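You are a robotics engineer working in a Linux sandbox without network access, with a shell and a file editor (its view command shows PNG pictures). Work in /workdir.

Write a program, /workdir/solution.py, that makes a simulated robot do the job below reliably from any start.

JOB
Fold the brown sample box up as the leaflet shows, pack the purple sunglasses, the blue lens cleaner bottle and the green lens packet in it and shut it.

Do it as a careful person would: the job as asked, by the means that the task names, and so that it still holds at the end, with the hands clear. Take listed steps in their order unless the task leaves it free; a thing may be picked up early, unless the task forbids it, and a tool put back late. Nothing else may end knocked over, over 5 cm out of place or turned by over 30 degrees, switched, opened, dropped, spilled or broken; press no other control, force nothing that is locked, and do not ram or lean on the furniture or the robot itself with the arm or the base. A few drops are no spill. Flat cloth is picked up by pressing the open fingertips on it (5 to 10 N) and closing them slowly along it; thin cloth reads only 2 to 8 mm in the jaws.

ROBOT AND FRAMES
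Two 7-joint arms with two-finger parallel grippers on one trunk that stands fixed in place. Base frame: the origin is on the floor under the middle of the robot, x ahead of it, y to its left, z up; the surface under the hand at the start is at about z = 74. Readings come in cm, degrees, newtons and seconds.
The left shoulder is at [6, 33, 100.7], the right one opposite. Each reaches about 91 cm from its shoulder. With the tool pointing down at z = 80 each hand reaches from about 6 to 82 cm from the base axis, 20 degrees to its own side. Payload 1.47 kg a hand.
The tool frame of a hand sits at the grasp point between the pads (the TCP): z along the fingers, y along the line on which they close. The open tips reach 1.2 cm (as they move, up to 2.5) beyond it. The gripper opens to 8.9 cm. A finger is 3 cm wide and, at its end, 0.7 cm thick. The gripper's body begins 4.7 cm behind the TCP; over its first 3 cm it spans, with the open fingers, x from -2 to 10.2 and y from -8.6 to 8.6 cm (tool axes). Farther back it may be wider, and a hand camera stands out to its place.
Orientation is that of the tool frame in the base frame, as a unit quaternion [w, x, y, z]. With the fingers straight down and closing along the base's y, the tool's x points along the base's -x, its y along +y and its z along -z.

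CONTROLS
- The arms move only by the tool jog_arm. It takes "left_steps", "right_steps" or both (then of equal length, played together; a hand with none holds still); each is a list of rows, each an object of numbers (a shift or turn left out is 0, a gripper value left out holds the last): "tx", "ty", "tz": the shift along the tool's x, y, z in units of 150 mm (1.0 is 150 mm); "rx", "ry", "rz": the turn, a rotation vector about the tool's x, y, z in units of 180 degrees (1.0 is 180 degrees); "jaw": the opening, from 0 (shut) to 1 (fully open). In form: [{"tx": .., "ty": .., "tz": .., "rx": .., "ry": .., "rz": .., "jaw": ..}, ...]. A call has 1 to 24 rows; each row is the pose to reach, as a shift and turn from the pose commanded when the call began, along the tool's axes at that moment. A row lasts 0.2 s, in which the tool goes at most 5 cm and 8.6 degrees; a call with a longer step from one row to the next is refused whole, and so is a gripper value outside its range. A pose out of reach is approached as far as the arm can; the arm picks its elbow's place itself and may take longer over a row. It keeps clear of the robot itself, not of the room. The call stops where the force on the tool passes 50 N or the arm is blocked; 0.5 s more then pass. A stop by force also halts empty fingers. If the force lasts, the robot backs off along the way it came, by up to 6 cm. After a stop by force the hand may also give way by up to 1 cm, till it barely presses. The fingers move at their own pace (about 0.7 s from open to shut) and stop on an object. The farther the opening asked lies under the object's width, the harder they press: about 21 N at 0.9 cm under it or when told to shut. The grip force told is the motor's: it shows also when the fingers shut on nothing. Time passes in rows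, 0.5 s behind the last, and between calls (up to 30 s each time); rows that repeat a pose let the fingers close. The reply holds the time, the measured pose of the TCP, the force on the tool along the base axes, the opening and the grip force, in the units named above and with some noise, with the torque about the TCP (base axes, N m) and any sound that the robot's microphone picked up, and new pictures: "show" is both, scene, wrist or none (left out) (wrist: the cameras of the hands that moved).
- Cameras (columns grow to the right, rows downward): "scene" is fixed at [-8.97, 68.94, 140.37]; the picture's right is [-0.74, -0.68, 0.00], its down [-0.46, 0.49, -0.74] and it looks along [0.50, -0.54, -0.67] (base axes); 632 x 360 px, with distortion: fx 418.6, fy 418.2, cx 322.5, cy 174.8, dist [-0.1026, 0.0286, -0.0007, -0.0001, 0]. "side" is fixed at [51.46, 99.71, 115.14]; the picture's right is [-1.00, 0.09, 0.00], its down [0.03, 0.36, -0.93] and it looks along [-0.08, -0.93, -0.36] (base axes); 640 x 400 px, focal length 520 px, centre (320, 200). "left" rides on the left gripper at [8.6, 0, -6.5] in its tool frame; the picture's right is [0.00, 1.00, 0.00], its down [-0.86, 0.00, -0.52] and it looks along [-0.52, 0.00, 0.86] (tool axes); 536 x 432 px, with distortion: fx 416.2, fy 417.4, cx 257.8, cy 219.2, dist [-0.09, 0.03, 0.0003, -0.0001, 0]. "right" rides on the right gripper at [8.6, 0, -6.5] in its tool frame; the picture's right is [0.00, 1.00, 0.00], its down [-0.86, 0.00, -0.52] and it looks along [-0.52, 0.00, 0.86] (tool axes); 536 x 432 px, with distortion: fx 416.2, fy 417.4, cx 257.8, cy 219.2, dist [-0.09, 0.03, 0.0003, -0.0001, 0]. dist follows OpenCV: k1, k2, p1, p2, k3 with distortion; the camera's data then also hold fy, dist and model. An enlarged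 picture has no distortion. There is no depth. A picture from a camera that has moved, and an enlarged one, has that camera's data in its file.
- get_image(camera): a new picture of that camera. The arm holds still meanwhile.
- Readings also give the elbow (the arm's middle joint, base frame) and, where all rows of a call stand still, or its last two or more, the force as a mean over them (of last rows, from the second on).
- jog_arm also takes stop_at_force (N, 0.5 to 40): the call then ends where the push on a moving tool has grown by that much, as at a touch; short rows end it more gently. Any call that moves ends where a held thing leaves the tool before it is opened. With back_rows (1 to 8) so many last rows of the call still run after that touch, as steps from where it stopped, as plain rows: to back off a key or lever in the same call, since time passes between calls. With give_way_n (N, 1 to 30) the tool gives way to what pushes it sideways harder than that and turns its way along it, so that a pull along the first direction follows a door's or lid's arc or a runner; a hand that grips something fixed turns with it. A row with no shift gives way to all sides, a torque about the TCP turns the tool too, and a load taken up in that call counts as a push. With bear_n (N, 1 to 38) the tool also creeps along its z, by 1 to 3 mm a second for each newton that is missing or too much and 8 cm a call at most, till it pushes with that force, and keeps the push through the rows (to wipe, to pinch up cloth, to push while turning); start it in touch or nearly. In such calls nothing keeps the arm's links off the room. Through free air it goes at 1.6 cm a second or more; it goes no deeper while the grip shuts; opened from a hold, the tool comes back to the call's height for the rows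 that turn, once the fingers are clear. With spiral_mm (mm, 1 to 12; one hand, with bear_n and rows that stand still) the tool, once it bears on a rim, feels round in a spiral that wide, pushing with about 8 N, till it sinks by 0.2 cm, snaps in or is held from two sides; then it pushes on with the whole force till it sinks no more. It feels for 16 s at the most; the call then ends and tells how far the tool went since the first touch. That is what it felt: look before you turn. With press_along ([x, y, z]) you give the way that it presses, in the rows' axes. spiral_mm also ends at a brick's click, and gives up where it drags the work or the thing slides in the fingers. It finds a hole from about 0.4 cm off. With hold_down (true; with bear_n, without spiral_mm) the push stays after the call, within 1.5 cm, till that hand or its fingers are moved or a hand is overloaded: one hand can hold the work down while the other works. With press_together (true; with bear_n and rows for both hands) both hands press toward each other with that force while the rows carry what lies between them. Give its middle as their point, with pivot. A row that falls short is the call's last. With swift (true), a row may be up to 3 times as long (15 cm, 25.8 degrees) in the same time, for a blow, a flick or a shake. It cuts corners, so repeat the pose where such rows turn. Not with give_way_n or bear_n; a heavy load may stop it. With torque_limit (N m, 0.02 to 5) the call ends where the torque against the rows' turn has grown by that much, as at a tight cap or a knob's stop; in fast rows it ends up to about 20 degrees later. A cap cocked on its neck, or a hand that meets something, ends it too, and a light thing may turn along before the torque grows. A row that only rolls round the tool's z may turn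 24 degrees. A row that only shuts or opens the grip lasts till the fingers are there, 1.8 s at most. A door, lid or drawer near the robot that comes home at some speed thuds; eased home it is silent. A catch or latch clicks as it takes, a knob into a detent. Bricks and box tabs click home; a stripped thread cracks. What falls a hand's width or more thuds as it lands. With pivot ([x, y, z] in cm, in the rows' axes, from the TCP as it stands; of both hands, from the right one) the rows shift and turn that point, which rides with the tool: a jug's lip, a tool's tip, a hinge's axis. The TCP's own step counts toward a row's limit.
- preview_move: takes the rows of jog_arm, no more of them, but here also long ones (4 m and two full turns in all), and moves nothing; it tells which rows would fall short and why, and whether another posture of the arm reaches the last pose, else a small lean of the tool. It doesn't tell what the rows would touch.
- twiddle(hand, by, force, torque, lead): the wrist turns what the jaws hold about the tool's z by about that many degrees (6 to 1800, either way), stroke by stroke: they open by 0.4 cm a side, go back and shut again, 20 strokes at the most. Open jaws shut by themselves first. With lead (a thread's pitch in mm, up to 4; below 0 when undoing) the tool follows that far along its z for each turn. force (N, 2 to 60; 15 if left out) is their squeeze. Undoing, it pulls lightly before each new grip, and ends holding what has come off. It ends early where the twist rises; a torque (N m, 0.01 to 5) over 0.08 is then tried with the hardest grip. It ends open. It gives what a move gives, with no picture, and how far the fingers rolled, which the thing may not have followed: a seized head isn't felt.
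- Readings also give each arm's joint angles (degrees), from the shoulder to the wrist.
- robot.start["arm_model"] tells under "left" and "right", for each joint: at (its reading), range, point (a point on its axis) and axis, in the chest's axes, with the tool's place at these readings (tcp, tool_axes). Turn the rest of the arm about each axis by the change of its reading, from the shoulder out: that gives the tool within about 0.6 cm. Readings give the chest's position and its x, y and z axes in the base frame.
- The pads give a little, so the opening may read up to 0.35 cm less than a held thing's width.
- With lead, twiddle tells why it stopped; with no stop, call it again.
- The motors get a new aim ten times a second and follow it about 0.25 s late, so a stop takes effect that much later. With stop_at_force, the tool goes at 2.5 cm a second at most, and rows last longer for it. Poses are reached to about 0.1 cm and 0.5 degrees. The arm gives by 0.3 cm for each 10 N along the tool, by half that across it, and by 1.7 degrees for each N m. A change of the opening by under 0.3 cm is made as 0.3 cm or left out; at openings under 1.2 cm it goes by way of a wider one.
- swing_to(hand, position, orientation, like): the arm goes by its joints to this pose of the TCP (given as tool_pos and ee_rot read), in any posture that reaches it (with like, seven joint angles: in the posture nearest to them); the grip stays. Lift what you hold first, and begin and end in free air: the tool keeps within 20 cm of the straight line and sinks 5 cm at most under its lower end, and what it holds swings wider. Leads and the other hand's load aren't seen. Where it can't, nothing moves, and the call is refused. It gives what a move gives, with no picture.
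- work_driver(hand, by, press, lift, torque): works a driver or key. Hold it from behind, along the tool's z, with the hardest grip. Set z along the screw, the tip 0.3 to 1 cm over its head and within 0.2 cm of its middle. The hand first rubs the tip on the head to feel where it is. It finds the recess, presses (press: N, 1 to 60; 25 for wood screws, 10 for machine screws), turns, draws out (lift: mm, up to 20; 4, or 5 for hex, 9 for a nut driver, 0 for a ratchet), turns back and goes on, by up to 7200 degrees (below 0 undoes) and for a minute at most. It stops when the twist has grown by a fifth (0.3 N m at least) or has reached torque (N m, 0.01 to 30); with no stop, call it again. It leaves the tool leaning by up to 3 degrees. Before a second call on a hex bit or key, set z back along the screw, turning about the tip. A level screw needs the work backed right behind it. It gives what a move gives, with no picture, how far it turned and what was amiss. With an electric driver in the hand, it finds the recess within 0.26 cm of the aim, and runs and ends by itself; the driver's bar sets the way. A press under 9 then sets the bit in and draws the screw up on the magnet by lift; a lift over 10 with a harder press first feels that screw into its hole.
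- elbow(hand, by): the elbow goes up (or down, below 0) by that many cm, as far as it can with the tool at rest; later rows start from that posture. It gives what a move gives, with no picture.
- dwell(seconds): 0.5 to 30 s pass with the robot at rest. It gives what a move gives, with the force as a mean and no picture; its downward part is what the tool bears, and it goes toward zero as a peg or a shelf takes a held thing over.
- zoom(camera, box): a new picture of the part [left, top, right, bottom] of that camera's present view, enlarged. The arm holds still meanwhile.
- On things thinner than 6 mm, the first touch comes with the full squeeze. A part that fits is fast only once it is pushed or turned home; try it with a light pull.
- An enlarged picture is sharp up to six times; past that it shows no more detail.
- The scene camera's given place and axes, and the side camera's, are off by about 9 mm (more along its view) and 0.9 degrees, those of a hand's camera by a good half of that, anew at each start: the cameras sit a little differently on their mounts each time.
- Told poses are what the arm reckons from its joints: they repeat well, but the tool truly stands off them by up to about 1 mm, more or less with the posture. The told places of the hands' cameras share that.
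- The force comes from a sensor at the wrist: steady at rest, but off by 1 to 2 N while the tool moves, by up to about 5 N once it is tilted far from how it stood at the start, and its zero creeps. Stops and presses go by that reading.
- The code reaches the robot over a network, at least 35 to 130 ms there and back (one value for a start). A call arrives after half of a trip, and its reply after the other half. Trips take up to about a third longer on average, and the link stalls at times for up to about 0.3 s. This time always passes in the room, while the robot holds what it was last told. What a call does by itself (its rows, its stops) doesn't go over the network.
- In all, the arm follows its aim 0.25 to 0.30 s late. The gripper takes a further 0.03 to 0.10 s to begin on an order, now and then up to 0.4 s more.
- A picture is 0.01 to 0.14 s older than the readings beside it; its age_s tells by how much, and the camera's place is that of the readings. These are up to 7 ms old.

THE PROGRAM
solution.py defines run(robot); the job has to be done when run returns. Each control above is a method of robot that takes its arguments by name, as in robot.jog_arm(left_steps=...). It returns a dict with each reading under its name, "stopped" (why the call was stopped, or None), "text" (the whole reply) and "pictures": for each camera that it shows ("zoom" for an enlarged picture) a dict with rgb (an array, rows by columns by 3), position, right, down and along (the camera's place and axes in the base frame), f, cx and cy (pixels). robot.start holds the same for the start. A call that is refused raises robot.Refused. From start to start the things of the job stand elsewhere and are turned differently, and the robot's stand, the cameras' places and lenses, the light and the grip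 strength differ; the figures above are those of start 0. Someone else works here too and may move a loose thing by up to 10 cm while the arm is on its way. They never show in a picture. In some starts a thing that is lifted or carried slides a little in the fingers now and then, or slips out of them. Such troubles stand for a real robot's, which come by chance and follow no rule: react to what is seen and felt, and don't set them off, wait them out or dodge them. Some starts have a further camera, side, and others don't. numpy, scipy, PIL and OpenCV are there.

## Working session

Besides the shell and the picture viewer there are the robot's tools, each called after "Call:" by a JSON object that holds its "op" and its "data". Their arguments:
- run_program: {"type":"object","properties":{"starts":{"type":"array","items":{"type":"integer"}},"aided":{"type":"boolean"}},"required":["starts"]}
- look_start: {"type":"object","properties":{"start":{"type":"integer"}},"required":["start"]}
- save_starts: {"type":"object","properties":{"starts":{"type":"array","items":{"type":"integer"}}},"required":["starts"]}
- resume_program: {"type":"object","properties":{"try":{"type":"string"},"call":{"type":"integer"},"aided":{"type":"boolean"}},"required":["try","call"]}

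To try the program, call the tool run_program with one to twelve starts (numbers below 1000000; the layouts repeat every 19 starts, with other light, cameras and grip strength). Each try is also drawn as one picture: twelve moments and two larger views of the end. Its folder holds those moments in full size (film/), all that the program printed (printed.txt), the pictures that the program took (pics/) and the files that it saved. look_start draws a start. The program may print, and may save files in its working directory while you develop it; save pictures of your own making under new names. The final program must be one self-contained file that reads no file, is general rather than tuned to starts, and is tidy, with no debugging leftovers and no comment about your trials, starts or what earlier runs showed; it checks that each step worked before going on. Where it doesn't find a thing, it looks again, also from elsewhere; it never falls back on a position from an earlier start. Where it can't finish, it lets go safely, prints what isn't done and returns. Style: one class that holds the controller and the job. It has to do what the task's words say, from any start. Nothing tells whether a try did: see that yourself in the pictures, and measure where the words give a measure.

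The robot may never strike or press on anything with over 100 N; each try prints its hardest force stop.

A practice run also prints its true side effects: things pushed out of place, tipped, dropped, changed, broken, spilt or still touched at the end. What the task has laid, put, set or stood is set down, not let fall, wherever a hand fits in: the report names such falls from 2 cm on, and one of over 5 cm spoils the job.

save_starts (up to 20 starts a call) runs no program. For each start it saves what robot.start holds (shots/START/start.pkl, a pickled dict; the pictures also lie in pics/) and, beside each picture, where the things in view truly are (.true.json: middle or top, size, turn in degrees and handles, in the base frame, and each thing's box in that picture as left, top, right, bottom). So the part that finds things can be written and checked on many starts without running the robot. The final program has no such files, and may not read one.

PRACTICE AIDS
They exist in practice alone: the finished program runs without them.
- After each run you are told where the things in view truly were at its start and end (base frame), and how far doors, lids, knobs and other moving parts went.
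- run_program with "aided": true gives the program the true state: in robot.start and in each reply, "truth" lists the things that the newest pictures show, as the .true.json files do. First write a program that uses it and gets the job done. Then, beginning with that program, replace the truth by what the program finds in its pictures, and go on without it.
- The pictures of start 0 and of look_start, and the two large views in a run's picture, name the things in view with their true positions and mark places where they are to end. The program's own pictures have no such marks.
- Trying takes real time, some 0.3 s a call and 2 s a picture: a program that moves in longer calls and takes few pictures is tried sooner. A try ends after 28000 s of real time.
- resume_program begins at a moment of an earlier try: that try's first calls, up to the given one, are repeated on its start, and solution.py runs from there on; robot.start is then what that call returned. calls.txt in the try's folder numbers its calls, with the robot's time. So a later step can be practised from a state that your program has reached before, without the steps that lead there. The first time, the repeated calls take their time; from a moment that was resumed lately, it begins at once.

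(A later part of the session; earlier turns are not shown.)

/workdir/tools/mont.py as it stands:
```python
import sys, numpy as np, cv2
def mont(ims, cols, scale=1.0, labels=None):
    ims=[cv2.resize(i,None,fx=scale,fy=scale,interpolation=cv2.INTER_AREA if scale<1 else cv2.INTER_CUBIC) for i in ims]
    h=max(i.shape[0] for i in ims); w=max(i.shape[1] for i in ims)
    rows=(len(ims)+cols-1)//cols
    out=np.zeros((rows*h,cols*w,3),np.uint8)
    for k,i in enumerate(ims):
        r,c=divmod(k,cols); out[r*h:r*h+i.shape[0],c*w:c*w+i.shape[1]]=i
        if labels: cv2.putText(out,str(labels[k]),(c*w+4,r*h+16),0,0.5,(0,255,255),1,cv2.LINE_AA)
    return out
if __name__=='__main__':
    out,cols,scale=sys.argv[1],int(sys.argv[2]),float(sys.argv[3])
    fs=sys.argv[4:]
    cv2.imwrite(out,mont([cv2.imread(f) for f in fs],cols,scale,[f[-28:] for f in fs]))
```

```bash
cd /workdir && cat dev/lib.py
```

```text
import numpy as np, cv2, pickle, json
from scipy.spatial.transform import Rotation as Rot, Slerp
np.set_printoptions(precision=2,suppress=True,linewidth=160)
def quat(R):
    q=Rot.from_matrix(R).as_quat(); return [q[3],q[0],q[1],q[2]]
def unquat(q):
    return Rot.from_quat([q[1],q[2],q[3],q[0]]).as_matrix()
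def frame(z,x):
    z=np.array(z,float); z/=np.linalg.norm(z); x=np.array(x,float); x-=z*(x@z); x/=np.linalg.norm(x)
    return np.stack([x,np.cross(z,x),z],1)
def rot(axis,deg):
    a=np.array(axis,float); return Rot.from_rotvec(a/np.linalg.norm(a)*np.radians(deg)).as_matrix()
def V(*a): return np.array(a,float)
def sin(a): return np.sin(np.radians(a))
def cos(a): return np.cos(np.radians(a))
CHEST=np.array([0,0,100.7])
def axrot(a,t):
    K=np.array([[0,-a[2],a[1]],[a[2],0,-a[0]],[-a[1],a[0],0]]); return np.eye(3)+np.sin(t)*K+(1-np.cos(t))*K@K
class Arm:
    def __init__(s,m):
        s.at=np.array(m['at']); s.rng=np.array(m['range']); s.pt=np.array(m['point'])+CHEST; s.ax=np.array(m['axis']); s.ax/=np.linalg.norm(s.ax,axis=1)[:,None]
        s.tcp=np.array(m['tcp'])+CHEST; s.R=Rot.from_matrix(np.array(m['tool_axes']).T).as_matrix()
    def fk(s,q):
        R=np.eye(3); t=np.zeros(3); P=[];A=[]
        for i in range(7):
            P.append(R@s.pt[i]+t); A.append(R@s.ax[i])
            Ri=axrot(s.ax[i],np.radians(q[i]-s.at[i])); t=t+R@(s.pt[i]-Ri@s.pt[i]); R=R@Ri
        return R@s.tcp+t,R@s.R,np.array(P),np.array(A)
    def jac(s,q):
        p,R,P,A=s.fk(q); return np.vstack([np.cross(A,p-P).T,A.T*20])*np.pi/180,p,R
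    def ik(s,p,R,q,n=60,lock=None):
        q=np.array(q,float)
        for _ in range(n):
            J,p0,R0=s.jac(q); e=np.r_[p-p0,20*Rot.from_matrix(R@R0.T).as_rotvec()]
            if np.abs(e).max()<0.01: break
            if lock is not None: J[:,lock]=0
            dq=J.T@np.linalg.solve(J@J.T+1e-3*np.eye(6),e); dq*=min(1,15/np.abs(dq).max()); q=np.clip(q+dq,s.rng[:,0],s.rng[:,1])
        return q,np.abs(e).max()
    def planar(s,p,R):
        d=p-R[:,2]*25-s.pt[0]; az=np.degrees(np.arctan2(d[1],d[0]))*s.ax[0][2]
        best=None
        for q7 in (-120,0,120):
            q,e=s.ik(p,R,[az,10,0,120,0,50,q7],lock=2)
            c=e*100+abs(q[4])+0.1*abs(q[6])
            if best is None or c<best[0]: best=(c,q,e)
        return best[1:]
def capsules(arm,q,width=8.9):
    p,R,P,A=arm.fk(q)
    a2=A[1]; a4=-A[3]; up=(P[2]-P[1]); fo=A[4]*np.sign(A[4]@(P[4]-P[3]))
    fa=P[4]-fo*20
    T=lambda *v:p+R@np.array(v,float)
    k=5.2+3.4*width/8.9
    C=[('up2',P[1]+up*0.45+3*a2,P[2]-up*0.1,5.5),
       ('elb',P[3]-3*a4,P[3]+7*a4,4.8),('fo1',P[3]+7*a4,fa+4*a4-fo*5,4.5),('fo2',fa-fo*3,P[4],4.5),('w',P[5]-6*A[5],P[5]+4*A[5],4.3),('w2',P[5],T(0,0,-21),4.5),('w3',T(0,0,-24),T(0,0,-14),4.2),
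       ('body',T(0,-2.6,-7),T(0,2.6,-7),2.8),('body2',T(0,-2,-11),T(0,2,-11),3.5),('kn',T(0,-k+1.3,-4.5),T(0,k-1.3,-4.5),1.4),('bb',T(-4.3,0,-8.5),T(-4.3,0,-11),1.8),('cam',T(8.8,0,-6.8),T(8.8,0,-6.8),2.0),('stalk',T(3,0,-11),T(8,0,-7.5),0.8)]
    for sg in (1,-1):
        C.append(('f',T(0,sg*(width/2+0.5),-2),T(0,sg*(width/2+0.5),1.3),1.3))
    return C
def spheres(C):
    t=np.linspace(0,1,7)[:,None]
    return np.concatenate([a+(b-a)*t for _,a,b,r in C]),np.repeat([c[3] for c in C],7),np.repeat([c[0] for c in C],7)
def gap(C1,C2):
    a,ra,na=spheres(C1); b,rb,nb=spheres(C2)
    D=np.linalg.norm(a[:,None]-b[None],axis=2)-ra[:,None]-rb[None]; i,j=np.unravel_index(D.argmin(),D.shape)
    return round(float(D[i,j]),1),str(na[i]),str(nb[j])
EXT=([0,0.81,1.79,3.61,5.29,7.08,8.88],[2.48,2.54,2.56,2.48,2.27,1.89,1.22])
def ext(w): return float(np.interp(w,*EXT))
class Dev:
    def __init__(s,robot):
        s.r=robot; s.last=robot.start; s.out={}; s.cmd={}; s.T={}; s.cams={}; s.n=0; s.pics=[]
        am=robot.start.get('arm_model') or pickle.load(open('/workdir/shots/7/start.pkl','rb'))['arm_model']
        s.arm={h:Arm(am[h]) for h in ('left','right')}
        s.take(robot.start)
    def take(s,r):
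        s.last={**s.last,**r}
        s.out.setdefault('log',[]).append({k:v for k,v in r.items() if k not in ('pictures','arm_model')})
        for t in r.get('truth') or []: s.T[t['name'].replace('brown sample box ','')]=dict(t,clock=r.get('clock'))
        g=s.gap() if 'left_width' in s.last else (9,)
        if g[0]<1.5: print('   !!GAP',g)
        return r
    def q(s,h): return np.array(s.last[h+'_joint angles'])
    def gap(s): return gap(*[capsules(s.arm[h],s.q(h),s.last[h+'_width']) for h in ('left','right')])
    def meas(s,h): return np.array(s.last[h+'_tool_pos'],float),unquat(s.last[h+'_ee_rot'])
    def sync(s,h): s.cmd[h]=s.meas(h)
    def force(s,h): return np.array(s.last[h+'_contact_force'])
    def swing(s,h,p,R,j=None,like=None):
        if like is None:
            like,e=s.arm[h].planar(p,R)
            if e>0.1: print('   !!ik',h,like,e)
        s.take(s.r.swing_to(hand=h,position=[float(v) for v in p],orientation=[float(v) for v in quat(R)],like=[float(v) for v in like])); s.cmd[h]=(np.array(p,float),R)
        if s.last.get('stopped'): print('   !!STOP',s.extra()[:200]); s.sync(h)
        if j is not None: s.move(**{h:[(None,None,j)]})
    def move(s,step=4.0,turn=7.5,**kw):
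        """left/right: list of (p,R,jaw) waypoints; played together"""
        W={h:kw.pop(h) for h in ('left','right') if h in kw}
        W={h:(w if isinstance(w,list) else [w]) for h,w in W.items()}
        n=max(len(w) for w in W.values())
        rows={h:[] for h in W}; cur=dict(s.cmd)
        for i in range(n):
            k=1; tg={}
            for h,w in W.items():
                wp=w[min(i,len(w)-1)]; p=cur[h][0] if wp[0] is None else np.array(wp[0],float); R=cur[h][1] if wp[1] is None else wp[1]
                tg[h]=(p,R,wp[2] if len(wp)>2 else None)
                k=max(k,int(np.ceil(np.linalg.norm(p-cur[h][0])/step-1e-6)),int(np.ceil(np.degrees(Rot.from_matrix(cur[h][1].T@R).magnitude())/turn-1e-6)))
            for h,(p,R,j) in tg.items():
                rv=Rot.from_matrix(cur[h][1].T@R).as_rotvec()
                for a in np.arange(1,k+1)/k:
                    rows[h].append((cur[h][0]+(p-cur[h][0])*a,cur[h][1]@Rot.from_rotvec(rv*a).as_matrix(),j))
                cur[h]=(p,R)
        N=len(next(iter(rows.values())))
        i=0; spur=0
        while i<N:
            a={}
            for h in rows:
                p0,R0=s.cmd[h]; L=[]
                for p,R,j in rows[h][i:i+24]:
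                    t=R0.T@(p-p0)/15; rv=Rot.from_matrix(R0.T@R).as_rotvec()/np.pi
                    d=dict(zip(('tx','ty','tz','rx','ry','rz'),map(float,list(t)+list(rv))))
                    if j is not None: d['jaw']=float(min(1,max(0,j)))
                    L.append(d)
                a[h+'_steps']=L
            r=s.take(s.r.jog_arm(**a,**kw))
            if s.extra() and not r['stopped'] and 'bear_n' not in kw: print('   !!',s.extra()[:200])
            if r['stopped'] and 'stop_at_force' not in kw: print('   !!STOP',s.extra()[:200])
            if r['stopped'] and 'held thing left' in r['stopped'] and spur<3:
                spur+=1; i+=max(0,int(r['stopped'].split('row ')[1].split()[0])-1)
                for h in rows: s.sync(h)
                continue
            if r['stopped'] or 'bear_n' in kw or 'short' in r['text']:
                for h in rows: s.sync(h)
                if r['stopped']: return r
            else:
                for h in rows: s.cmd[h]=rows[h][min(i+23,N-1)][:2]
            i+=24
        return r
    def extra(s):
        keys=('clock','left_','right_','chest')
        return ' | '.join(l for l in s.last['text'].split('\n') if l and not l.startswith(keys) and 'joints allow' not in l and 'stops so far' not in l).replace('the force on the tool changed by as much as was asked; the commanded pose now lies on the row\'s line, as far along as the tool got','touch')
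    def shot(s,name,cam,box=None):
        r=s.take(s.r.get_image(camera=cam) if box is None else s.r.zoom(camera=cam,box=[int(v) for v in box]))
        p=next(iter(r['pictures'].values())); s.out[name]=p; s.pics.append(name)
        return p
    def look(s,name,cam='side',size=170,at=(0,0,2)):
        if cam not in s.cams: s.cams[cam]=s.shot('_',cam)
        c=s.cams[cam]
        v=s.W(*at)-c['position']; z=v@c['along']; u=c['cx']+c['f']*(v@c['right'])/z; w=c['cy']+c['f']*(v@c['down'])/z
        H,Wd=c['rgb'].shape[:2]; a=size/2; b=size*0.36
        u=min(max(u,a),Wd-a); w=min(max(w,b),H-b)
        return s.shot(name,cam,[u-a,w-b,u+a,w+b])
    def save(s):
        pickle.dump(s.out,open('out.pkl','wb'))
    def box(s):
        t=s.T['brown sample box']; s.B=rot([0,0,1],t['yaw']); s.o=V(t['centre'][0],t['centre'][1],74.0)
    def W(s,*p): return s.o+s.B@V(*p)
    def pose(s,pt,R,off=(0,0,2.55),j=None):
        """box-frame point pt for the tool point off, R in the box frame"""
        R=s.B@R; return (s.W(*pt)-R@V(*off),R,j)
    def ang(s,*names):
        o=''
        for n in names:
            t=s.T.get(n); o+=f' {t["now"] if t else None}'
        b=s.T['brown sample box']; c=s.B.T@(V(*b['centre'])-s.o)
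        return o+f' box={c[0]:.1f},{c[1]:.1f},{c[2]:.1f} y{b["yaw"]} t{b["tilt"]}'
    def tip(s,h,off=(0,0,2.55)):
        p,R=s.meas(h); return s.B.T@(p+R@V(*off)-s.o)
    def Fb(s,h): return s.B.T@s.force(h)
```

```bash
cd /workdir && cat dev/prim.py dev/lid.py dev/e14.py
```

```text
Z=V(0,0,1); X=V(1,0,0); Y=V(0,1,0)
def down(c,u=None,lean=0):
    """tool pointing down, camera toward c, body leaning toward u (box frame)"""
    R=frame([0,0,-1],c)
    return R if not lean else rot(np.cross(Z,u),lean)@R
class Job(Dev):
    def pad(d,u,c,s,v,z,w,tilt):
        u=V(*u); R=down(c,u,tilt); sg=np.sign(R[:,1]@u)
        return d.pose(u*s+V(*v,0)+Z*z,R,(0,sg*w/2,ext(w)),w/8.88)
    def noseoff(d,R,u):
        a,b=R[:,0]@u,R[:,1]@u
        return V(-1.5*np.sign(a),0,2.48) if abs(a)>abs(b) else V(0,-0.6*np.sign(b),2.48)
    def nose(d,u,c,s,v,z,tilt):
        R=down(c,u,tilt); return d.pose(u*s+V(*v,0)+Z*z,R,d.noseoff(R,u),0)
    def padtip(d,h,u,w):
        p,R=d.meas(h); sg=np.sign((d.B.T@R[:,1])@V(*u)); return d.tip(h,(0,sg*w/2,ext(w)))
    def hold(d,h,xy,R,w=0,n=28,off=(0,0),swing=False,z0=0.3,pre=(0,0,0)):
        P=lambda z:d.pose((*xy,z),R,(*off,ext(w)),w/8.88)
        if swing: d.swing(h,*P(12))
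        else: d.move(**{h:[P(9)]})
        d.move(**{h:[P(z0+0.5)]}); d.sync(h); f0=d.force(h)
        p,Rw,j=P(z0); rad=p-d.arm[h].pt[0]; rad[2]=0; rad/=np.linalg.norm(rad)
        d.move(**{h:[(p,Rw),(p-Z*n/34-rad*0.012*n,Rw)]},step=0.4); F=d.force(h)-f0; o=f'hold {(d.B.T@F).round(0)}'
        e=F+d.B@V(*pre); e[2]=0
        d.move(**{h:[(d.cmd[h][0]+e/20,Rw)]*4},bear_n=n,hold_down=True,press_along=[float(v) for v in -Rw[2]]); F=d.force(h)-f0
        print(o,(d.B.T@F).round(0),d.ang()); d.box()
    def need(d,n,a):
        if d.T[n]['now']<a and type(d.r).__name__!='Mock': raise SystemExit
    def up(d,h,dz=9):
        p,R=d.meas(h); d.move(**{h:[(p+Z*0.3,None),(p+Z*dz,None)]}); d.sync(h)
    def table(d,h,G):
        d.move(**{h:[G(3),G(0.5)]}); d.sync(h); d.f0=d.Fb(h)
        d.move(**{h:G(-1)},step=0.2,stop_at_force=2); z=d.meas(h)[0][2]-G(0)[0][2]
        d.move(**{h:G(z+0.4)}); d.sync(h); return z
    def prise(d,h,u,c,v,hinge,edge,top,name,C=8,pen=0.75):
        G=lambda s,z:d.pad(u,c,s,v,z,7.08,3.2); L=edge-hinge
        z=d.table(h,lambda z:G(edge+0.8,z))
        A=lambda k:G(hinge+np.sqrt(L*L-k*k)-pen,z+k*0.96)
        d.move(**{h:[G(edge+0.5,z-0.12),G(edge-pen,z-0.12)]},step=0.5)
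        d.move(**{h:[A(k) for k in (0,0.08,0.18,0.3)]}); F=d.Fb(h)-d.f0
        pen+=np.clip((C-F@u)/12,-0.3,0.4)
        ks=[0.4,0.55,0.75,1.0,1.3]
        while ks[-1]<L*sin(top): ks.append(min(ks[-1]*1.2,ks[-1]+0.7))
        d.move(**{h:[A(k) for k in ks]})
        print(f'prise z={z:.2f} pen={pen:.2f}',F.round(0),(d.Fb(h)-d.f0).round(1),d.ang(name)); a=d.T[name]['now']
        d.move(**{h:[A(ks[-1]*0.6),G(edge+1,z+ks[-1]*0.6)]})
        return z
    def erect(d,h,u,c,v,hinge,edge,z,top,depth=0.6,w=5.3,tilt=12):
        G=lambda s,z:d.pad(u,c,s,v,z,w,tilt); L=edge-hinge
        def A(a):
            pen=np.interp(a,[10,45,90],[0.55,0.35,0.1]); dep=np.interp(a,[20,70],[depth,depth+0.4])
            return G(hinge+L*cos(a)+0.15*sin(a)-pen-dep*sin(tilt),z+max(0.15,L*sin(a)-dep))
        aa=[np.degrees((depth+0.15)/L)]; st=np.degrees(0.12/L)
        while aa[-1]<top: aa.append(min(top,aa[-1]+st)); st=min(st*1.3,9)
        d.move(**{h:[G(edge+1,z+1),G(edge+0.6,z+0.15),G(edge,z+0.15)]+[A(a) for a in aa]})
    def side(d,h,sx,wait=0,first='nose',top=138):
        u=V(sx,0,0); c=Y; name=('right' if sx>0 else 'left')+' side'
        def pr(tag): print(tag,(d.Fb(h)-d.f0)[::2].round(1),d.ang(name))
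        N=lambda s,z,t=0:d.nose(u,c,s,(0,0),z,t)
        G=N if first=='nose' else lambda s,z:d.pad(u,c,s,(0,0),z,7.08,3.2)
        z=d.table(h,lambda z:G(14.4,z))
        d.move(**{h:[G(14.2,z-0.1),G(12.95,z-0.1)]},step=0.4); pr(f'push z={z:.2f}')
        for aa in ((5,10,15,22,30,35),):
            d.move(**{h:[G(9.12+3.85*cos(a),z+4.2*sin(a)) for a in aa]}); pr(aa[-1])
        d.move(**{h:[G(12.8,z+1.0),G(15,z+1.0),N(15,z+1.0),N(14.3,z+0.1)]}); pr('free')
        if d.T[name]['now']<4 and type(d.r).__name__!='Mock': raise SystemExit
        def arc(a):
            pen=np.interp(a,[10,45,90],[0.45,0.3,0.1])
            return N(9.12+4.53*cos(a)+0.15*sin(a)-pen,z+max(0.1,4.53*sin(a)-0.15*cos(a)-0.5),a/9)
        for aa in ((8,14,22,30,40,50,60,70,80,90),):
            d.move(**{h:[arc(a) for a in aa]}); pr(aa[-1])
        def T(a,r=3.7): return N(9.12+r*cos(a)+0.15*sin(a),0.15+r*sin(a)-0.15*cos(a),15)
        for t in wait:
            d.move(**{h:[T(b) for b in np.linspace(95,top,6)]}); pr('bend')
            d.wait(t); pr(f'wait {t}')
            d.move(**{h:[T(b) for b in np.linspace(top,55,7)]},step=2); pr('free')
        d.move(**{h:[N(12.5,3.5,15),N(12.5,9,15)]})
    def wait(d,t):
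        while t>0: d.take(d.r.dwell(seconds=min(t,30))); t-=30
    def ear(d,h,sx,sy,top,wait=0,lean=10):
        nm=('right' if sx>0 else 'left'); names=(nm+' side',nm+(' back' if sy>0 else ' front')+' ear')
        R=down(V(0,1,0),V(sx,0,0),lean); a=86; e=V(sx*cos(a),0,sin(a)); n=V(-sx*sin(a),0,cos(a)); y=V(0,sy,0)
        def P(b,up=0,out=0):
            m=y*sin(b)-n*cos(b); mx,my=abs(m@R[:,0]),abs(m@R[:,1])
            p=V(sx*9.12,sy*7.1,0.15)+(y*cos(b)+n*sin(b))*3.8+m*(0.15+max(1.5*mx+0.6*my,0.75*mx+1.28*my)+out)
            p=p+e*(1.8-p[2])/e[2]
            return d.pose(p+Z*up,R,(0,0,2.5),0)
        def pr(tag): print(tag,(d.Fb(h)-d.f0).round(1),d.ang(*names))
        d.move(**{h:[P(0,7,1.5),P(0,0,1.5)]}); d.f0=d.Fb(h)
        d.move(**{h:[P(b) for b in np.linspace(0,top,16)]}); d.wait(wait); pr(f'{top} {wait}s')
        d.move(**{h:[P(b) for b in np.linspace(top,60,8)]+[P(60,7)]}); pr('free')

def run(robot):
    d=Job(robot)
    if 'left_width' not in d.last: d.wait(0.5)
    for h in ('left','right'): d.sync(h)
    if 'brown sample box' not in d.T: d.shot('_','side')
    d.box()
    try: main(d)
    except SystemExit: print('abort')
    finally: d.save()
LID=('back wall','lid','left lid wing','right lid wing','lid flap')
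def chain(b,g,s):
    """point s along the lid, lid direction, inner normal"""
    e=V(0,cos(b+g),sin(b+g)); return V(0,7.4+4.52*cos(b),0.15+4.52*sin(b))+s*e,e,V(0,-e[2],e[1])
def thick(R,m):
    mx,my=abs(m@R[:,0]),abs(m@R[:,1]); return 0.15+max(1.5*mx+0.6*my,0.75*mx+1.28*my)
def wingpose(d,sx,th=0,b=88,bt=88,deep=2.5,w=0,lean=20,back=0):
    """rear pad 'back' behind the wing, tip 'deep' under its top edge"""
    p=chain(b,0,12.0)[0]; _,e,n=chain(bt,0,0); a=sx*X*cos(th)+n*sin(th); m=n*cos(th)-sx*X*sin(th)
    R=frame(-(e*cos(lean)+a*sin(lean)),-a)
    return d.pose(p+sx*8.7*X+a*2.9-e*deep+m*(max(w/2-0.15,0)-back),R,(0,0,ext(w)),w/8.88)
def wing(d,h,sx,pr,top=118):
    W=lambda *a,**k:wingpose(d,sx,*a,**k)
    d.swing(h,*W(0,38,65,-5,8))
    d.move(**{h:[W(0,38,65,3.6,8)]+[W(0,b,np.interp(b,[38,80],[65,88]),np.interp(b,[45,88],[4.2,2.5]),8) for b in (46,54,62,70,79,88)]}); pr('swept')
    d.move(**{h:[W(w=w) for w in (6.5,5,3.5,2,0,0)]}); pr('pinched')
    for tt in ((3,8,15,30,45,60),(75,90,105,top)):
        d.move(**{h:[W(t) for t in tt]}); pr(tt[-1])
    d.look('d',size=200,at=(0,10,13))
    d.move(**{h:[W(t) for t in (100,80,60)]}); d.move(**{h:[W(60,w=4,back=1.85)]*2+[W(60,deep=-7,w=4,back=1.85)]}); pr('free')
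def squeezepose(d,sx,th=180,w=None,b=88,bt=88,s=10.3,away=0,r=2.6,x0=0,cam=X):
    """sx=0: flap. Rear pad's corner r inside the crease, front pad's corner r out on the flap"""
    _,eb,_=chain(b,0,0); _,e,n=chain(bt,0,0); f=(180-th)/2; o=sx*X if sx else e
    g=o*sin(f)+n*cos(f); t=o*cos(f)-n*sin(f)
    if w is None: w=2*r*sin(f)+0.3*cos(f)
    if sx:
        R=frame(-(e*cos(25)+t*sin(25)),-t); q=chain(b,0,s)[0]+o*(8.7-r)+away*(o+eb); xo=1.5
    else:
        R=frame(-(t*cos(40)-X*sin(40)),-t); q=chain(b,0,s+3.47-r)[0]+X*x0+away*(eb-X*0.6); xo=1.5
    return d.pose(q-n*0.15+g*w/2,R,(xo,0,ext(w)),w/8.88)
def squeeze(d,h,sx,pr,top=178,wait=5,b0=30,**k):
    S=lambda *a,**kk:squeezepose(d,sx,*a,**kk,**k); s0=8.8 if sx else 9.3
    p,R,j=S(180,8,b0,b0+28,s0,away=7)
    d.swing(h,p+Z*4,R,j)
    d.move(**{h:[(p,R,j),S(180,8,b0,b0+28,s0)]+[S(180,8,b,np.interp(b,[b0,80],[b0+28,88]),np.interp(b,[40,88],[s0,10.3])) for b in np.linspace(b0+8,88,7)]}); pr('swept')
    d.move(**{h:[S(t,w) for t,w in ((130,8),(80,7.5),(50,7),(42,6),(42,5.2))]}); pr('set')
    for tt in ((50,60,70,80,90),(100,110,120,130,140),(150,160,170,top,top)):
        d.move(**{h:[S(t) for t in tt]}); pr(tt[-1])
    d.look(f's{sx}',size=200,at=(0,10,13)); d.wait(wait)
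    d.move(**{h:[S(180,w) for w in (2,3.5,5,6.5)]+[S(180,6.5,b,np.interp(b,[b0,80],[b0+28,88]),10.3) for b in (75,60,45,b0)]+[S(180,6.5,b0,b0+28,10.3,away=6)]}); pr('free')
def flappose(d,b=88,bt=88,deep=2.9,w=0,back=0,x0=0,cam=X):
    _,e,n=chain(bt,0,0); R=frame(-(e*cos(30)-X*sin(30)),-e)
    return d.pose(chain(b,0,13.77)[0]+X*(x0+min(deep,0))+e*(3.66-deep-0.3)+n*(max(w/2-0.15,0)-back),R,(1.5,0,ext(w)),w/8.88)
def flap(d,h,pr,b0=30,low=35,top=138,**k):
    F=lambda *a,**kk:flappose(d,*a,**kk,**k)
    d.swing(h,*F(b0+8,b0+32,-4,8))
    d.move(**{h:[F(b0,b0+28,-1,8,1.5),F(b0,b0+28,3.6,8)]+[F(b,np.interp(b,[b0,80],[b0+28,88]),np.interp(b,[40,88],[4.0,2.7]),8) for b in np.linspace(b0+8,88,7)]}); pr('swept')
    d.move(**{h:[F(w=w,deep=2.7) for w in (6.5,5,3.5,2,0,0)]}); pr('pinched')
    G=lambda u,**kk:F(88+(low-88)*u,88+(top-88)*u,**{'deep':2.7,**kk})
    for uu in ((0.03,0.08,0.15,0.3,0.45,0.6),(0.7,0.8,0.9,1)):
        d.move(**{h:[G(u) for u in uu]}); pr(uu[-1])
    d.look('f',size=200,at=(0,14,10))
    H=lambda **kk:F(low+5,low+55,**{'deep':2.7,**kk})
    d.move(**{h:[H()]}); d.move(**{h:[H(w=4,back=1.85)]*2+[H(deep=-7,w=4,back=1.85)]}); pr('free')
FING=np.array([(sx*a,sy*b,z) for sx in(1,-1) for sy in(1,-1) for a,b,zs in((1.5,0.6,np.linspace(-1.7,2.5,15)),(0.75,1.28,np.linspace(-2.4,1.6,15))) for z in zs])-V(0,0,2.5)
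def pushpose(d,b,g,s,gapn=0,x=-5.5,t=62):
    R=frame(V(sin(t),0,-cos(t)),Z); p,e,n=chain(b,g,s); F=FING@R.T; F=F[F[:,0]+x>-8.85]
    c=F.mean(0); q=p+X*x-n*((F@n).max()+0.15+gapn)-e*(c@e)
    return d.pose(q,R,(0,0,2.5),0)
def corner(d,Q,a,w,lean=50,x0=0.5,off=(0,0,0)):
    """rear pad's deepest corner at Q, tool axis (tip to body) at a degrees from +Y"""
    t=V(0,cos(a),sin(a)); g=V(0,-t[2],t[1]); R=frame(-(t*cos(lean)-X*sin(lean)),-t)
    return d.pose(Q+X*x0+g*w/2+V(*off),R,(1.5,0,ext(w)),w/8.88)
def onlid(b,g,s):
    p,e,n=chain(b,g,s); return p-n*0.15
def vee(d,g,th,s=10,r=2.3,**k):
    Q=onlid(90.5,g,s); f=90.5+g+th; P=chain(90.5,g,13.77)[0]+r*V(0,cos(f),sin(f))+0.15*V(0,sin(f),-cos(f)); v=P-Q
    return corner(d,Q,np.degrees(np.arctan2(v[2],v[1]))%360-90,np.linalg.norm(v),**k)
def main(d):
    def pr(tag): print(tag,d.Fb('left').round(0),d.Fb('right').round(0),d.ang('back wall','lid','lid flap'),d.extra()[:100])
    d.look('a',size=200,at=(0,6,8))
    d.up('right',10); d.box()
    RA=down(X,X,45); RA=frame(RA[:,2],Z); A=lambda k,w:d.pose(V(5.3,-7.08,3.6)-RA[:,2]*k,RA,(0,0,2.5),w/8.88)
    d.swing('left',*corner(d,onlid(40,0,10),60,8,off=(-14,2,8)))
    d.swing('right',*A(12,3)); d.move(right=[A(0,3)]); d.move(right=[A(0,0)]); d.move(right=[A(-0.2,0)]); pr('pinch')
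    C=lambda b,g,s,a,w=8.4,**k:corner(d,onlid(b,g,s),a,w,**k)
    d.move(left=[C(27,0,10,50,off=(-12,0,1)),C(27,0,10,50)]); pr('under')
    d.move(left=[C(b,0,s,a) for b,s,a in zip(np.linspace(34,90,7),np.linspace(10,11.3,7),np.linspace(54,85,7))]); pr('up')
    d.move(left=[C(90.5,g,s,a) for g,s,a in zip(np.linspace(6,36,6),np.linspace(11.2,10,6),np.linspace(82,56,6))]); pr('36')
    d.move(left=[C(90.5,36,10,56,7),vee(d,36,54),vee(d,36,54)]); pr('vee'); d.look('b',size=160,at=(0,0,8))
    d.move(right=[A(0,1.8)]*2+[A(11,1.8)]); pr('let go')
    RS=frame(-(Z*cos(40)+X*sin(40)),Z); S=lambda x,y,z:d.pose((x,y,z),RS,(0,0,2.5),0)
    d.move(right=[S(16,-5,11),S(16,11,8),S(1,11,2.2),S(1,8.9,2.2)]); pr('stop')
    for L in (((42,56),(48,59),(55,63)),((61,70),(66,80),(69,90),(71,100)),((73,106),(75,107)),((77,107),(78.5,106))):
        d.move(left=[vee(d,g,t,r=np.interp(g,[60,78],[2.3,2.0])) for g,t in L]); pr(L[-1])
    d.look('c',size=160,at=(0,0,5))
    d.move(left=[C(90.5,78.5,10,105,5),C(90.5,79,10,95,6),C(90.5,80,10,80,6)]); pr('open')
    d.move(left=[C(90.5,g,10,75,6) for g in (83,86,89,90.5)]); pr('pressed')
    d.move(left=[C(90.5,90,10,75,6,off=(0,0,k)) for k in (0.5,1.5,9)]); pr('released')
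    d.move(right=[S(1,11,2.2),S(16,11,10)]); d.wait(10); d.look('e',size=160,at=(0,0,5)); pr('end')
```

Call:
{"op": "resume_program", "data": {"try": "033_start7", "call": 218, "aided": true}}

```text
start 7: the program ran to its end; ended at 706 s after 28 calls; force stops 0; side effects: sample box lid is still touched; picture: runs/035_start7/film.png
truly, at the start (base frame, cm): brown sample box middle [41.4, 15.5, 74.1], turned -92.0 degrees; purple sunglasses middle [33.6, -15.5, 76.3], turned 104.0 degrees; brown sample box inside top [41.6, 15.5, 74.3], turned -92.0 degrees; blue lens cleaner bottle middle [42.9, -17.9, 75.6], turned 108.0 degrees; green lens packet middle [40.9, -9.7, 75.4], turned 99.0 degrees; goods tray middle [38.4, -14.4, 74.5], turned 104.0 degrees; brown sample box left side middle [41.7, 26.9, 74.1], turned to 0.0 degrees (shut 90.0, open 0.0); brown sample box back wall middle [51.1, 15.3, 74.1], turned to -0.0 degrees (shut 90.0, open 0.0); brown sample box front wall middle [31.7, 15.8, 74.1], turned to -0.0 degrees (shut 90.0, open 0.0); brown sample box left back ear middle [51.3, 26.6, 74.1], turned to 0.0 degrees (shut 90.0, open 0.0); brown sample box left front ear middle [31.8, 27.2, 74.1], turned to -0.0 degrees (shut 90.0, open 0.0); brown sample box wall top middle [29.1, 15.9, 74.1], turned to -0.0 degrees (shut 90.0, open 0.0); brown sample box right side middle [41.1, 4.1, 74.1], turned to 0.0 degrees (shut 90.0, open 0.0); brown sample box inner wall middle [26.6, 16.0, 74.1], turned to 0.0 degrees (shut 90.0, open 0.0); brown sample box right back ear middle [50.7, 3.9, 74.1], turned to 0.0 degrees (shut 90.0, open 0.0); brown sample box right front ear middle [31.1, 4.4, 74.1], turned to -0.0 degrees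 (shut 90.0, open 0.0)
truly, at the end (base frame, cm): brown sample box middle [35.5, 15.8, 74.2], turned -98.0 degrees; purple sunglasses middle [33.6, -15.5, 76.3], turned 104.0 degrees; blue lens cleaner bottle middle [42.9, -17.9, 75.6], turned 108.0 degrees; green lens packet middle [40.9, -9.7, 75.4], turned 99.0 degrees; brown sample box lid flap middle [33.0, 16.1, 88.8], turned to 39.4 degrees (shut 90.0, open 0.0); brown sample box lid middle [39.4, 15.3, 83.5], turned to 59.3 degrees (shut 90.0, open 0.0); brown sample box right lid wing middle [36.9, 7.2, 82.6], turned to 101.1 degrees (shut 90.0, open 0.0); brown sample box left lid wing middle [39.1, 23.8, 82.6], turned to 100.7 degrees (shut 90.0, open 0.0); brown sample box wall top middle [28.4, 16.7, 78.7], turned to 80.7 degrees (shut 90.0, open 0.0); brown sample box inner wall middle [28.8, 16.7, 76.5], turned to 98.3 degrees (shut 90.0, open 0.0); brown sample box front wall middle [28.1, 16.8, 76.4], turned to 89.4 degrees (shut 90.0, open 0.0); brown sample box right back ear middle [41.7, 8.3, 76.4], turned to 88.9 degrees (shut 90.0, open 0.0); brown sample box left front ear middle [29.3, 23.0, 76.5], turned to 89.6 degrees (shut 90.0, open 0.0); brown sample box right side middle [34.3, 6.7, 76.4], turned to 88.9 degrees (shut 90.0, open 0.0); brown sample box left side middle [36.7, 24.9, 76.4], turned to 88.9 degrees (shut 90.0, open 0.0); brown sample box back wall middle [43.5, 14.7, 76.3], turned to 73.5 degrees (shut 90.0, open 0.0)
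truly, parts that move: brown sample box left side turns from 90 (shut) to 0 (open) degrees: 0 at the start, 0 to 88.9 on the way, 88.9 at the end; brown sample box back wall turns from 90 (shut) to 0 (open) degrees: -0 at the start, -0 to 90.6 on the way, 73.5 at the end; brown sample box front wall turns from 90 (shut) to 0 (open) degrees: -0 at the start, -0 to 90.6 on the way, 89.4 at the end; brown sample box left back ear turns from 90 (shut) to 0 (open) degrees: 0 at the start, 0 to 90 on the way, 88.2 at the end; brown sample box left front ear turns from 90 (shut) to 0 (open) degrees: -0 at the start, -0 to 90.1 on the way, 89.6 at the end; brown sample box wall top turns from 90 (shut) to 0 (open) degrees: -0 at the start, -0 to 83 on the way, 80.7 at the end; brown sample box right side turns from 90 (shut) to 0 (open) degrees: 0 at the start, 0 to 88.9 on the way, 88.9 at the end; brown sample box inner wall turns from 90 (shut) to 0 (open) degrees: 0 at the start, 0 to 101.1 on the way, 98.3 at the end
pinch [-0.  1. -0.] [-1.  1.  5.]  38.7 -0.1 49.7 box=-0.2,-0.0,0.2 y-91.0 t0 
under [-9. 10.  6.] [ 5. -7.  6.]  39.5 -0.1 63.7 box=1.3,0.6,0.1 y-100.0 t0 
up [-8.  4.  4.] [11. -2. 10.]  39.5 7.7 43.3 box=0.6,1.1,1.9 y-98.0 t11 
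36 [-1.  4.  1.] [2. 0. 9.]  39.5 39.7 43.3 box=-0.6,-0.0,1.7 y-91.0 t10 
vee [-0.  0.  3.] [-0.  1.  7.]  89.0 42.9 62.0 box=-0.7,-0.0,1.5 y-91.0 t9 
let go [-1.  1.  1.] [-1.  2.  1.]  90.1 34.9 57.3 box=0.3,-0.2,0.1 y-92.0 t0 
   !!GAP (1.0, 'kn', 'cam')
stop [-1. -1.  2.] [0. 5. 4.]  90.5 33.1 66.1 box=-0.3,-1.7,0.1 y-95.0 t0 
(55, 63) [-1.  2.  1.] [-1.  1.  2.]  90.6 57.1 58.3 box=0.0,-0.6,0.1 y-96.0 t0 
(71, 100) [-0. -2.  1.] [-0.  6.  1.]  89.6 75.8 73.7 box=0.1,0.4,0.1 y-96.0 t0 
(75, 107) [ 1. -8. 18.] [-2. 10. -0.]  85.9 80.7 71.5 box=0.2,0.4,0.1 y-96.0 t0 
(78.5, 106) [  3. -13.  23.] [ 0. 12. -0.]  85.8 80.8 71.4 box=0.2,0.7,0.1 y-98.0 t0 
open [-1.  1.  1.] [-1.  1.  2.]  90.3 79.7 50.7 box=0.0,-0.1,0.1 y-96.0 t0 
pressed [3. 3. 9.] [-1.  1.  2.]  90.6 86.7 22.2 box=0.0,-0.2,0.1 y-96.0 t0 
released [-0.  2.  0.] [-1.  1.  2.]  74.0 59.4 39.4 box=-0.3,-2.5,0.1 y-97.0 t0 
end [-0.  1. -0.] [-1.  1.  2.]  74.0 59.3 39.4 box=-0.3,-2.7,0.2 y-98.0 t0 3.48 times; it has an f, cx and cy of its own
```

```bash
cd /workdir && cat tools/show.py && python tools/show.py 035_start7 2 1.0 && ls runs/035_start7 runs/035_start7/film
```

```text
import sys,pickle,cv2,glob,re
sys.path.insert(0,'/workdir/tools')
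from mont import mont
run=sorted(glob.glob('/workdir/runs/*'))[-1] if sys.argv[1]=='-' else sorted(glob.glob(f'/workdir/runs/{sys.argv[1]}*'))[-1]
o=pickle.load(open(run+'/out.pkl','rb'))
pat=sys.argv[4] if len(sys.argv)>4 else '.'
ks=[k for k in o if isinstance(o[k],dict) and 'rgb' in o[k] and re.search(pat,k)]
print(run,ks)
cv2.imwrite('/workdir/tmp/v.png',mont([o[k]['rgb'][:,:,::-1] for k in ks],int(sys.argv[2]),float(sys.argv[3]),ks))
/workdir/runs/035_start7 ['_', 'a', 'b', 'c', 'e']
runs/035_start7:
calls.txt
film
film.png
out.pkl
pics
printed.txt
solution.py

runs/035_start7/film:
00_538s.png
01_569s.png
02_569s.png
03_601s.png
04_601s.png
05_633s.png
06_633s.png
07_667s.png
08_667s.png
09_706s.png
10_706s.png
11_706s.png
```

View /workdir/tmp/v.png

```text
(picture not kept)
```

```bash
cd /workdir
cat tools/mock.py tools/mk.sh; cat dev/e12.py dev/e13.py; sed -n 150,230p runs/033_start7/calls.txt | cut -c1-110 | awk 'NR%4==0'
```

```text
"""kinematic dry run: python3 tools/mock.py RUN [logindex]"""
import sys,glob,pickle,runpy,os,io,contextlib
sys.path.insert(0,'/workdir/dev')
from lib import *
class Mock:
    mock=True
    class Refused(Exception): pass
    def __init__(s,run,idx=-1):
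        d=sorted(glob.glob(f'/workdir/runs/{run}*'))[-1]; log=pickle.load(open(d+'/out.pkl','rb'))['log']
        st=pickle.load(open(f'/workdir/shots/{int(d.split("start")[-1])%19}/start.pkl','rb')); s.pics=st['pictures']
        s.T={}; last={}
        for l in (log if idx==-1 else log[:idx+1]):
            last.update({k:v for k,v in l.items() if v is not None})
            for t in l.get('truth') or []: s.T[t['name']]=t
        s.arm={h:Arm(st['arm_model'][h]) for h in ('left','right')}
        s.q={h:np.array(last[h+'_joint angles']) for h in s.arm}; s.w={h:last[h+'_width'] for h in s.arm}
        s.P={h:(V(*last[h+'_tool_pos']),unquat(last[h+'_ee_rot'])) for h in s.arm}; s.t=0; s.n=0; s.worst=(99,)
        s.start={**s.reply(),'arm_model':st['arm_model'],'pictures':s.pics}
    def reply(s,stopped=None,**k):
        r=dict(clock=round(s.t,1),stopped=stopped,text='',truth=list(s.T.values()),pictures={}); s.n+=1
        for h in s.arm: r.update({h+'_tool_pos':list(s.P[h][0]),h+'_ee_rot':quat(s.P[h][1]),h+'_contact_force':[0,0,0],h+'_wrist_torque':[0,0,0],h+'_width':s.w[h],h+'_grasp_force':0,h+'_joint angles':list(s.q[h])})
        r.update(k); return r
    def jog_arm(s,left_steps=None,right_steps=None,**k):
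        S={h:r for h,r in (('left',left_steps),('right',right_steps)) if r}; P0=dict(s.P); n=len(next(iter(S.values()))); assert n<=24
        if 'stop_at_force' in k: n=max(1,n//2)
        w=(99,)
        for i in range(n):
            for h in S:
                r=S[h][i]; p=P0[h][0]+P0[h][1]@V(*[r.get(a,0) for a in ('tx','ty','tz')])*15; R=P0[h][1]@Rot.from_rotvec(V(*[r.get(a,0) for a in ('rx','ry','rz')])*np.pi).as_matrix()
                assert np.linalg.norm(p-s.P[h][0])<5.01
                s.P[h]=(p,R); s.q[h],e=s.arm[h].ik(p,R,s.q[h])
                if e>0.1: print('MOCK short',s.n,h,s.q[h].round(0),round(e,1),file=sys.stderr)
                if 'jaw' in r: s.w[h]=r['jaw']*8.88
            s.t+=0.2; w=min(w,gap(*[capsules(s.arm[h],s.q[h],s.w[h]) for h in s.arm]))
        if w[0]<2: print('MOCK gap',s.n,w,file=sys.stderr)
        s.t+=0.6; return s.reply('touch' if 'stop_at_force' in k else None)
    def swing_to(s,hand,position,orientation,like=None):
        s.P[hand]=(V(*position),unquat(orientation)); s.q[hand],e=s.arm[hand].ik(*s.P[hand],like); s.t+=4; return s.reply()
    def dwell(s,seconds): s.t+=seconds; return s.reply()
    def get_image(s,camera): return s.reply(pictures={camera:s.pics.get(camera,s.pics['scene'])})
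    def zoom(s,camera,box): return s.reply(pictures={'zoom':s.pics['scene']})
if __name__=='__main__':
    m=Mock(sys.argv[1],int(sys.argv[2]) if len(sys.argv)>2 else -1); os.chdir('/workdir/tmp')
    with contextlib.redirect_stdout(io.StringIO()): runpy.run_path('/workdir/solution.py')['run'](m)
    print('mock ok',m.n,'calls',round(m.t),'s',{h:m.q[h].round(0) for h in m.q})
#!/bin/bash
cd /workdir; cat "$@" > solution.py; python3 -m py_compile solution.py
def main(d):
    h='left'; d.f0=V(0,0,0)
    def pr(tag): print(tag,d.Fb('left').round(0),d.Fb('right').round(0),d.ang(*LID),d.extra()[:100])
    d.box(); A=lambda z,w,y=0:d.pose((0,-7.08+y,z),down(X),(0,0,2.5),w/8.88)
    t=65; RB=frame(V(sin(t),0,-cos(t)),Z); B=lambda x,y,z:d.pose((x,y,z),RB,(0,0,2.5),0)
    d.move(right=d.nose(X,Y,14.3,(0,0),10,0)); d.move(left=d.pose((-12,0,10),down(Y,-X,15)))
    d.hold('left',(-2.5,0),down(-X,-X,15)); d.ear('right',1,1,158,6); d.up('left'); d.box()
    d.move(left=d.pose((-16,8,12),down(Y,-X,42)))
    d.swing('left',*B(-17,17,8))
    d.move(right=[A(9,4),A(1.5,4)]); d.move(right=[A(1.5,0)]); pr('pinch')
    d.move(right=[A(7.5,0),A(7.5,0,-3)]); pr('lift'); d.look('a',size=260,at=(0,8,5))
    d.o=d.W(0,-3,0)
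    d.move(left=[B(-15,20,2.6),B(-9.5,20,2.6)])
    d.move(right=[A(1.3,0)],step=1); pr('down')
    def S(b):
        p,e,n=chain(b,0,9.3); q=p-n*thick(RB,n); return B(-9.5,q[1],q[2]-1.3)
    d.move(left=[S(b) for b in np.linspace(25,93,9)]); pr('93'); d.look('b',size=260,at=(0,8,8))
    d.wait(6)
    d.move(left=[S(b) for b in np.linspace(93,40,6)]+[B(-17,20,9)]); pr('free')
    d.move(right=[A(1.5,4)]*2+[A(8,4)]); d.box()
    d.hold('right',(2.5,0),down(X,X,10))
    W=lambda *a,**k:wingpinch(d,-1,*a,**k)
    d.swing('left',*W(0,45,8,7,back=1))
    d.move(left=[W(0,45,0,7,back=1)]+[W(0,b,0,7,back=2.5) for b in (55,66,77,88)]+[W(0,88,0,w,back=w/2-0.2) for w in (5.5,4,2.5,1)]); pr('swept')
    d.move(left=[W(0)]); pr('pinched'); d.look('c',size=200,at=(0,10,13))
    for tt in ((3,8,15,30,45,60),(75,90,105),(120,)):
        d.move(left=[W(t) for t in tt]); pr(tt[-1])
    d.look('d',size=200,at=(0,10,13))
    d.move(left=[W(t) for t in (100,80,60)]); d.move(left=[W(60,w=3)]*2+[W(60,up=9,w=3)]); pr('free')
def main(d):
    def pr(tag): print(tag,d.Fb('left').round(0),d.Fb('right').round(0),d.ang(*LID),d.last['left_width'],d.last['right_width'],d.extra()[:100])
    d.look('a',size=200,at=(0,10,13))
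    squeeze(d,'left',-1,pr)
    d.up('right',12); d.move(right=d.pose((18,0,20),down(Y)))
    d.swing('left',*d.pose((-10,-2,20),down(-X,-X,10),j=0))
    d.hold('left',(-2.5,-1),down(-X,-X,22))
    wing(d,'right',1,pr)
    squeeze(d,'right',1,pr)
    d.up('left',12); d.move(left=d.pose((-18,0,20),down(Y)))
    d.swing('right',*d.pose((10,-2,20),down(X,X,10),j=0))
    d.hold('right',(2.5,-1),down(X,X,22))
    flap(d,'left',pr,x0=-3,cam=-X)
    squeeze(d,'left',0,pr,x0=-3,cam=-X,b0=25)
153 521.6 s zoom
157 530.5 s jog_arm
161 537.7 s jog_arm
165 542.5 s swing_to
169 551.9 s jog_arm
173 560.7 s dwell
177 573.1 s swing_to
181 579.5 s jog_arm
185 587.6 s jog_arm
189 594.1 s zoom
193 602.2 s jog_arm
197 611.2 s jog_arm
201 622.6 s jog_arm
205 634.9 s jog_arm
209 640.5 s jog_arm
213 650.0 s jog_arm
217 655.3 s jog_arm
221 664.6 s jog_arm
225 673.0 s jog_arm
```

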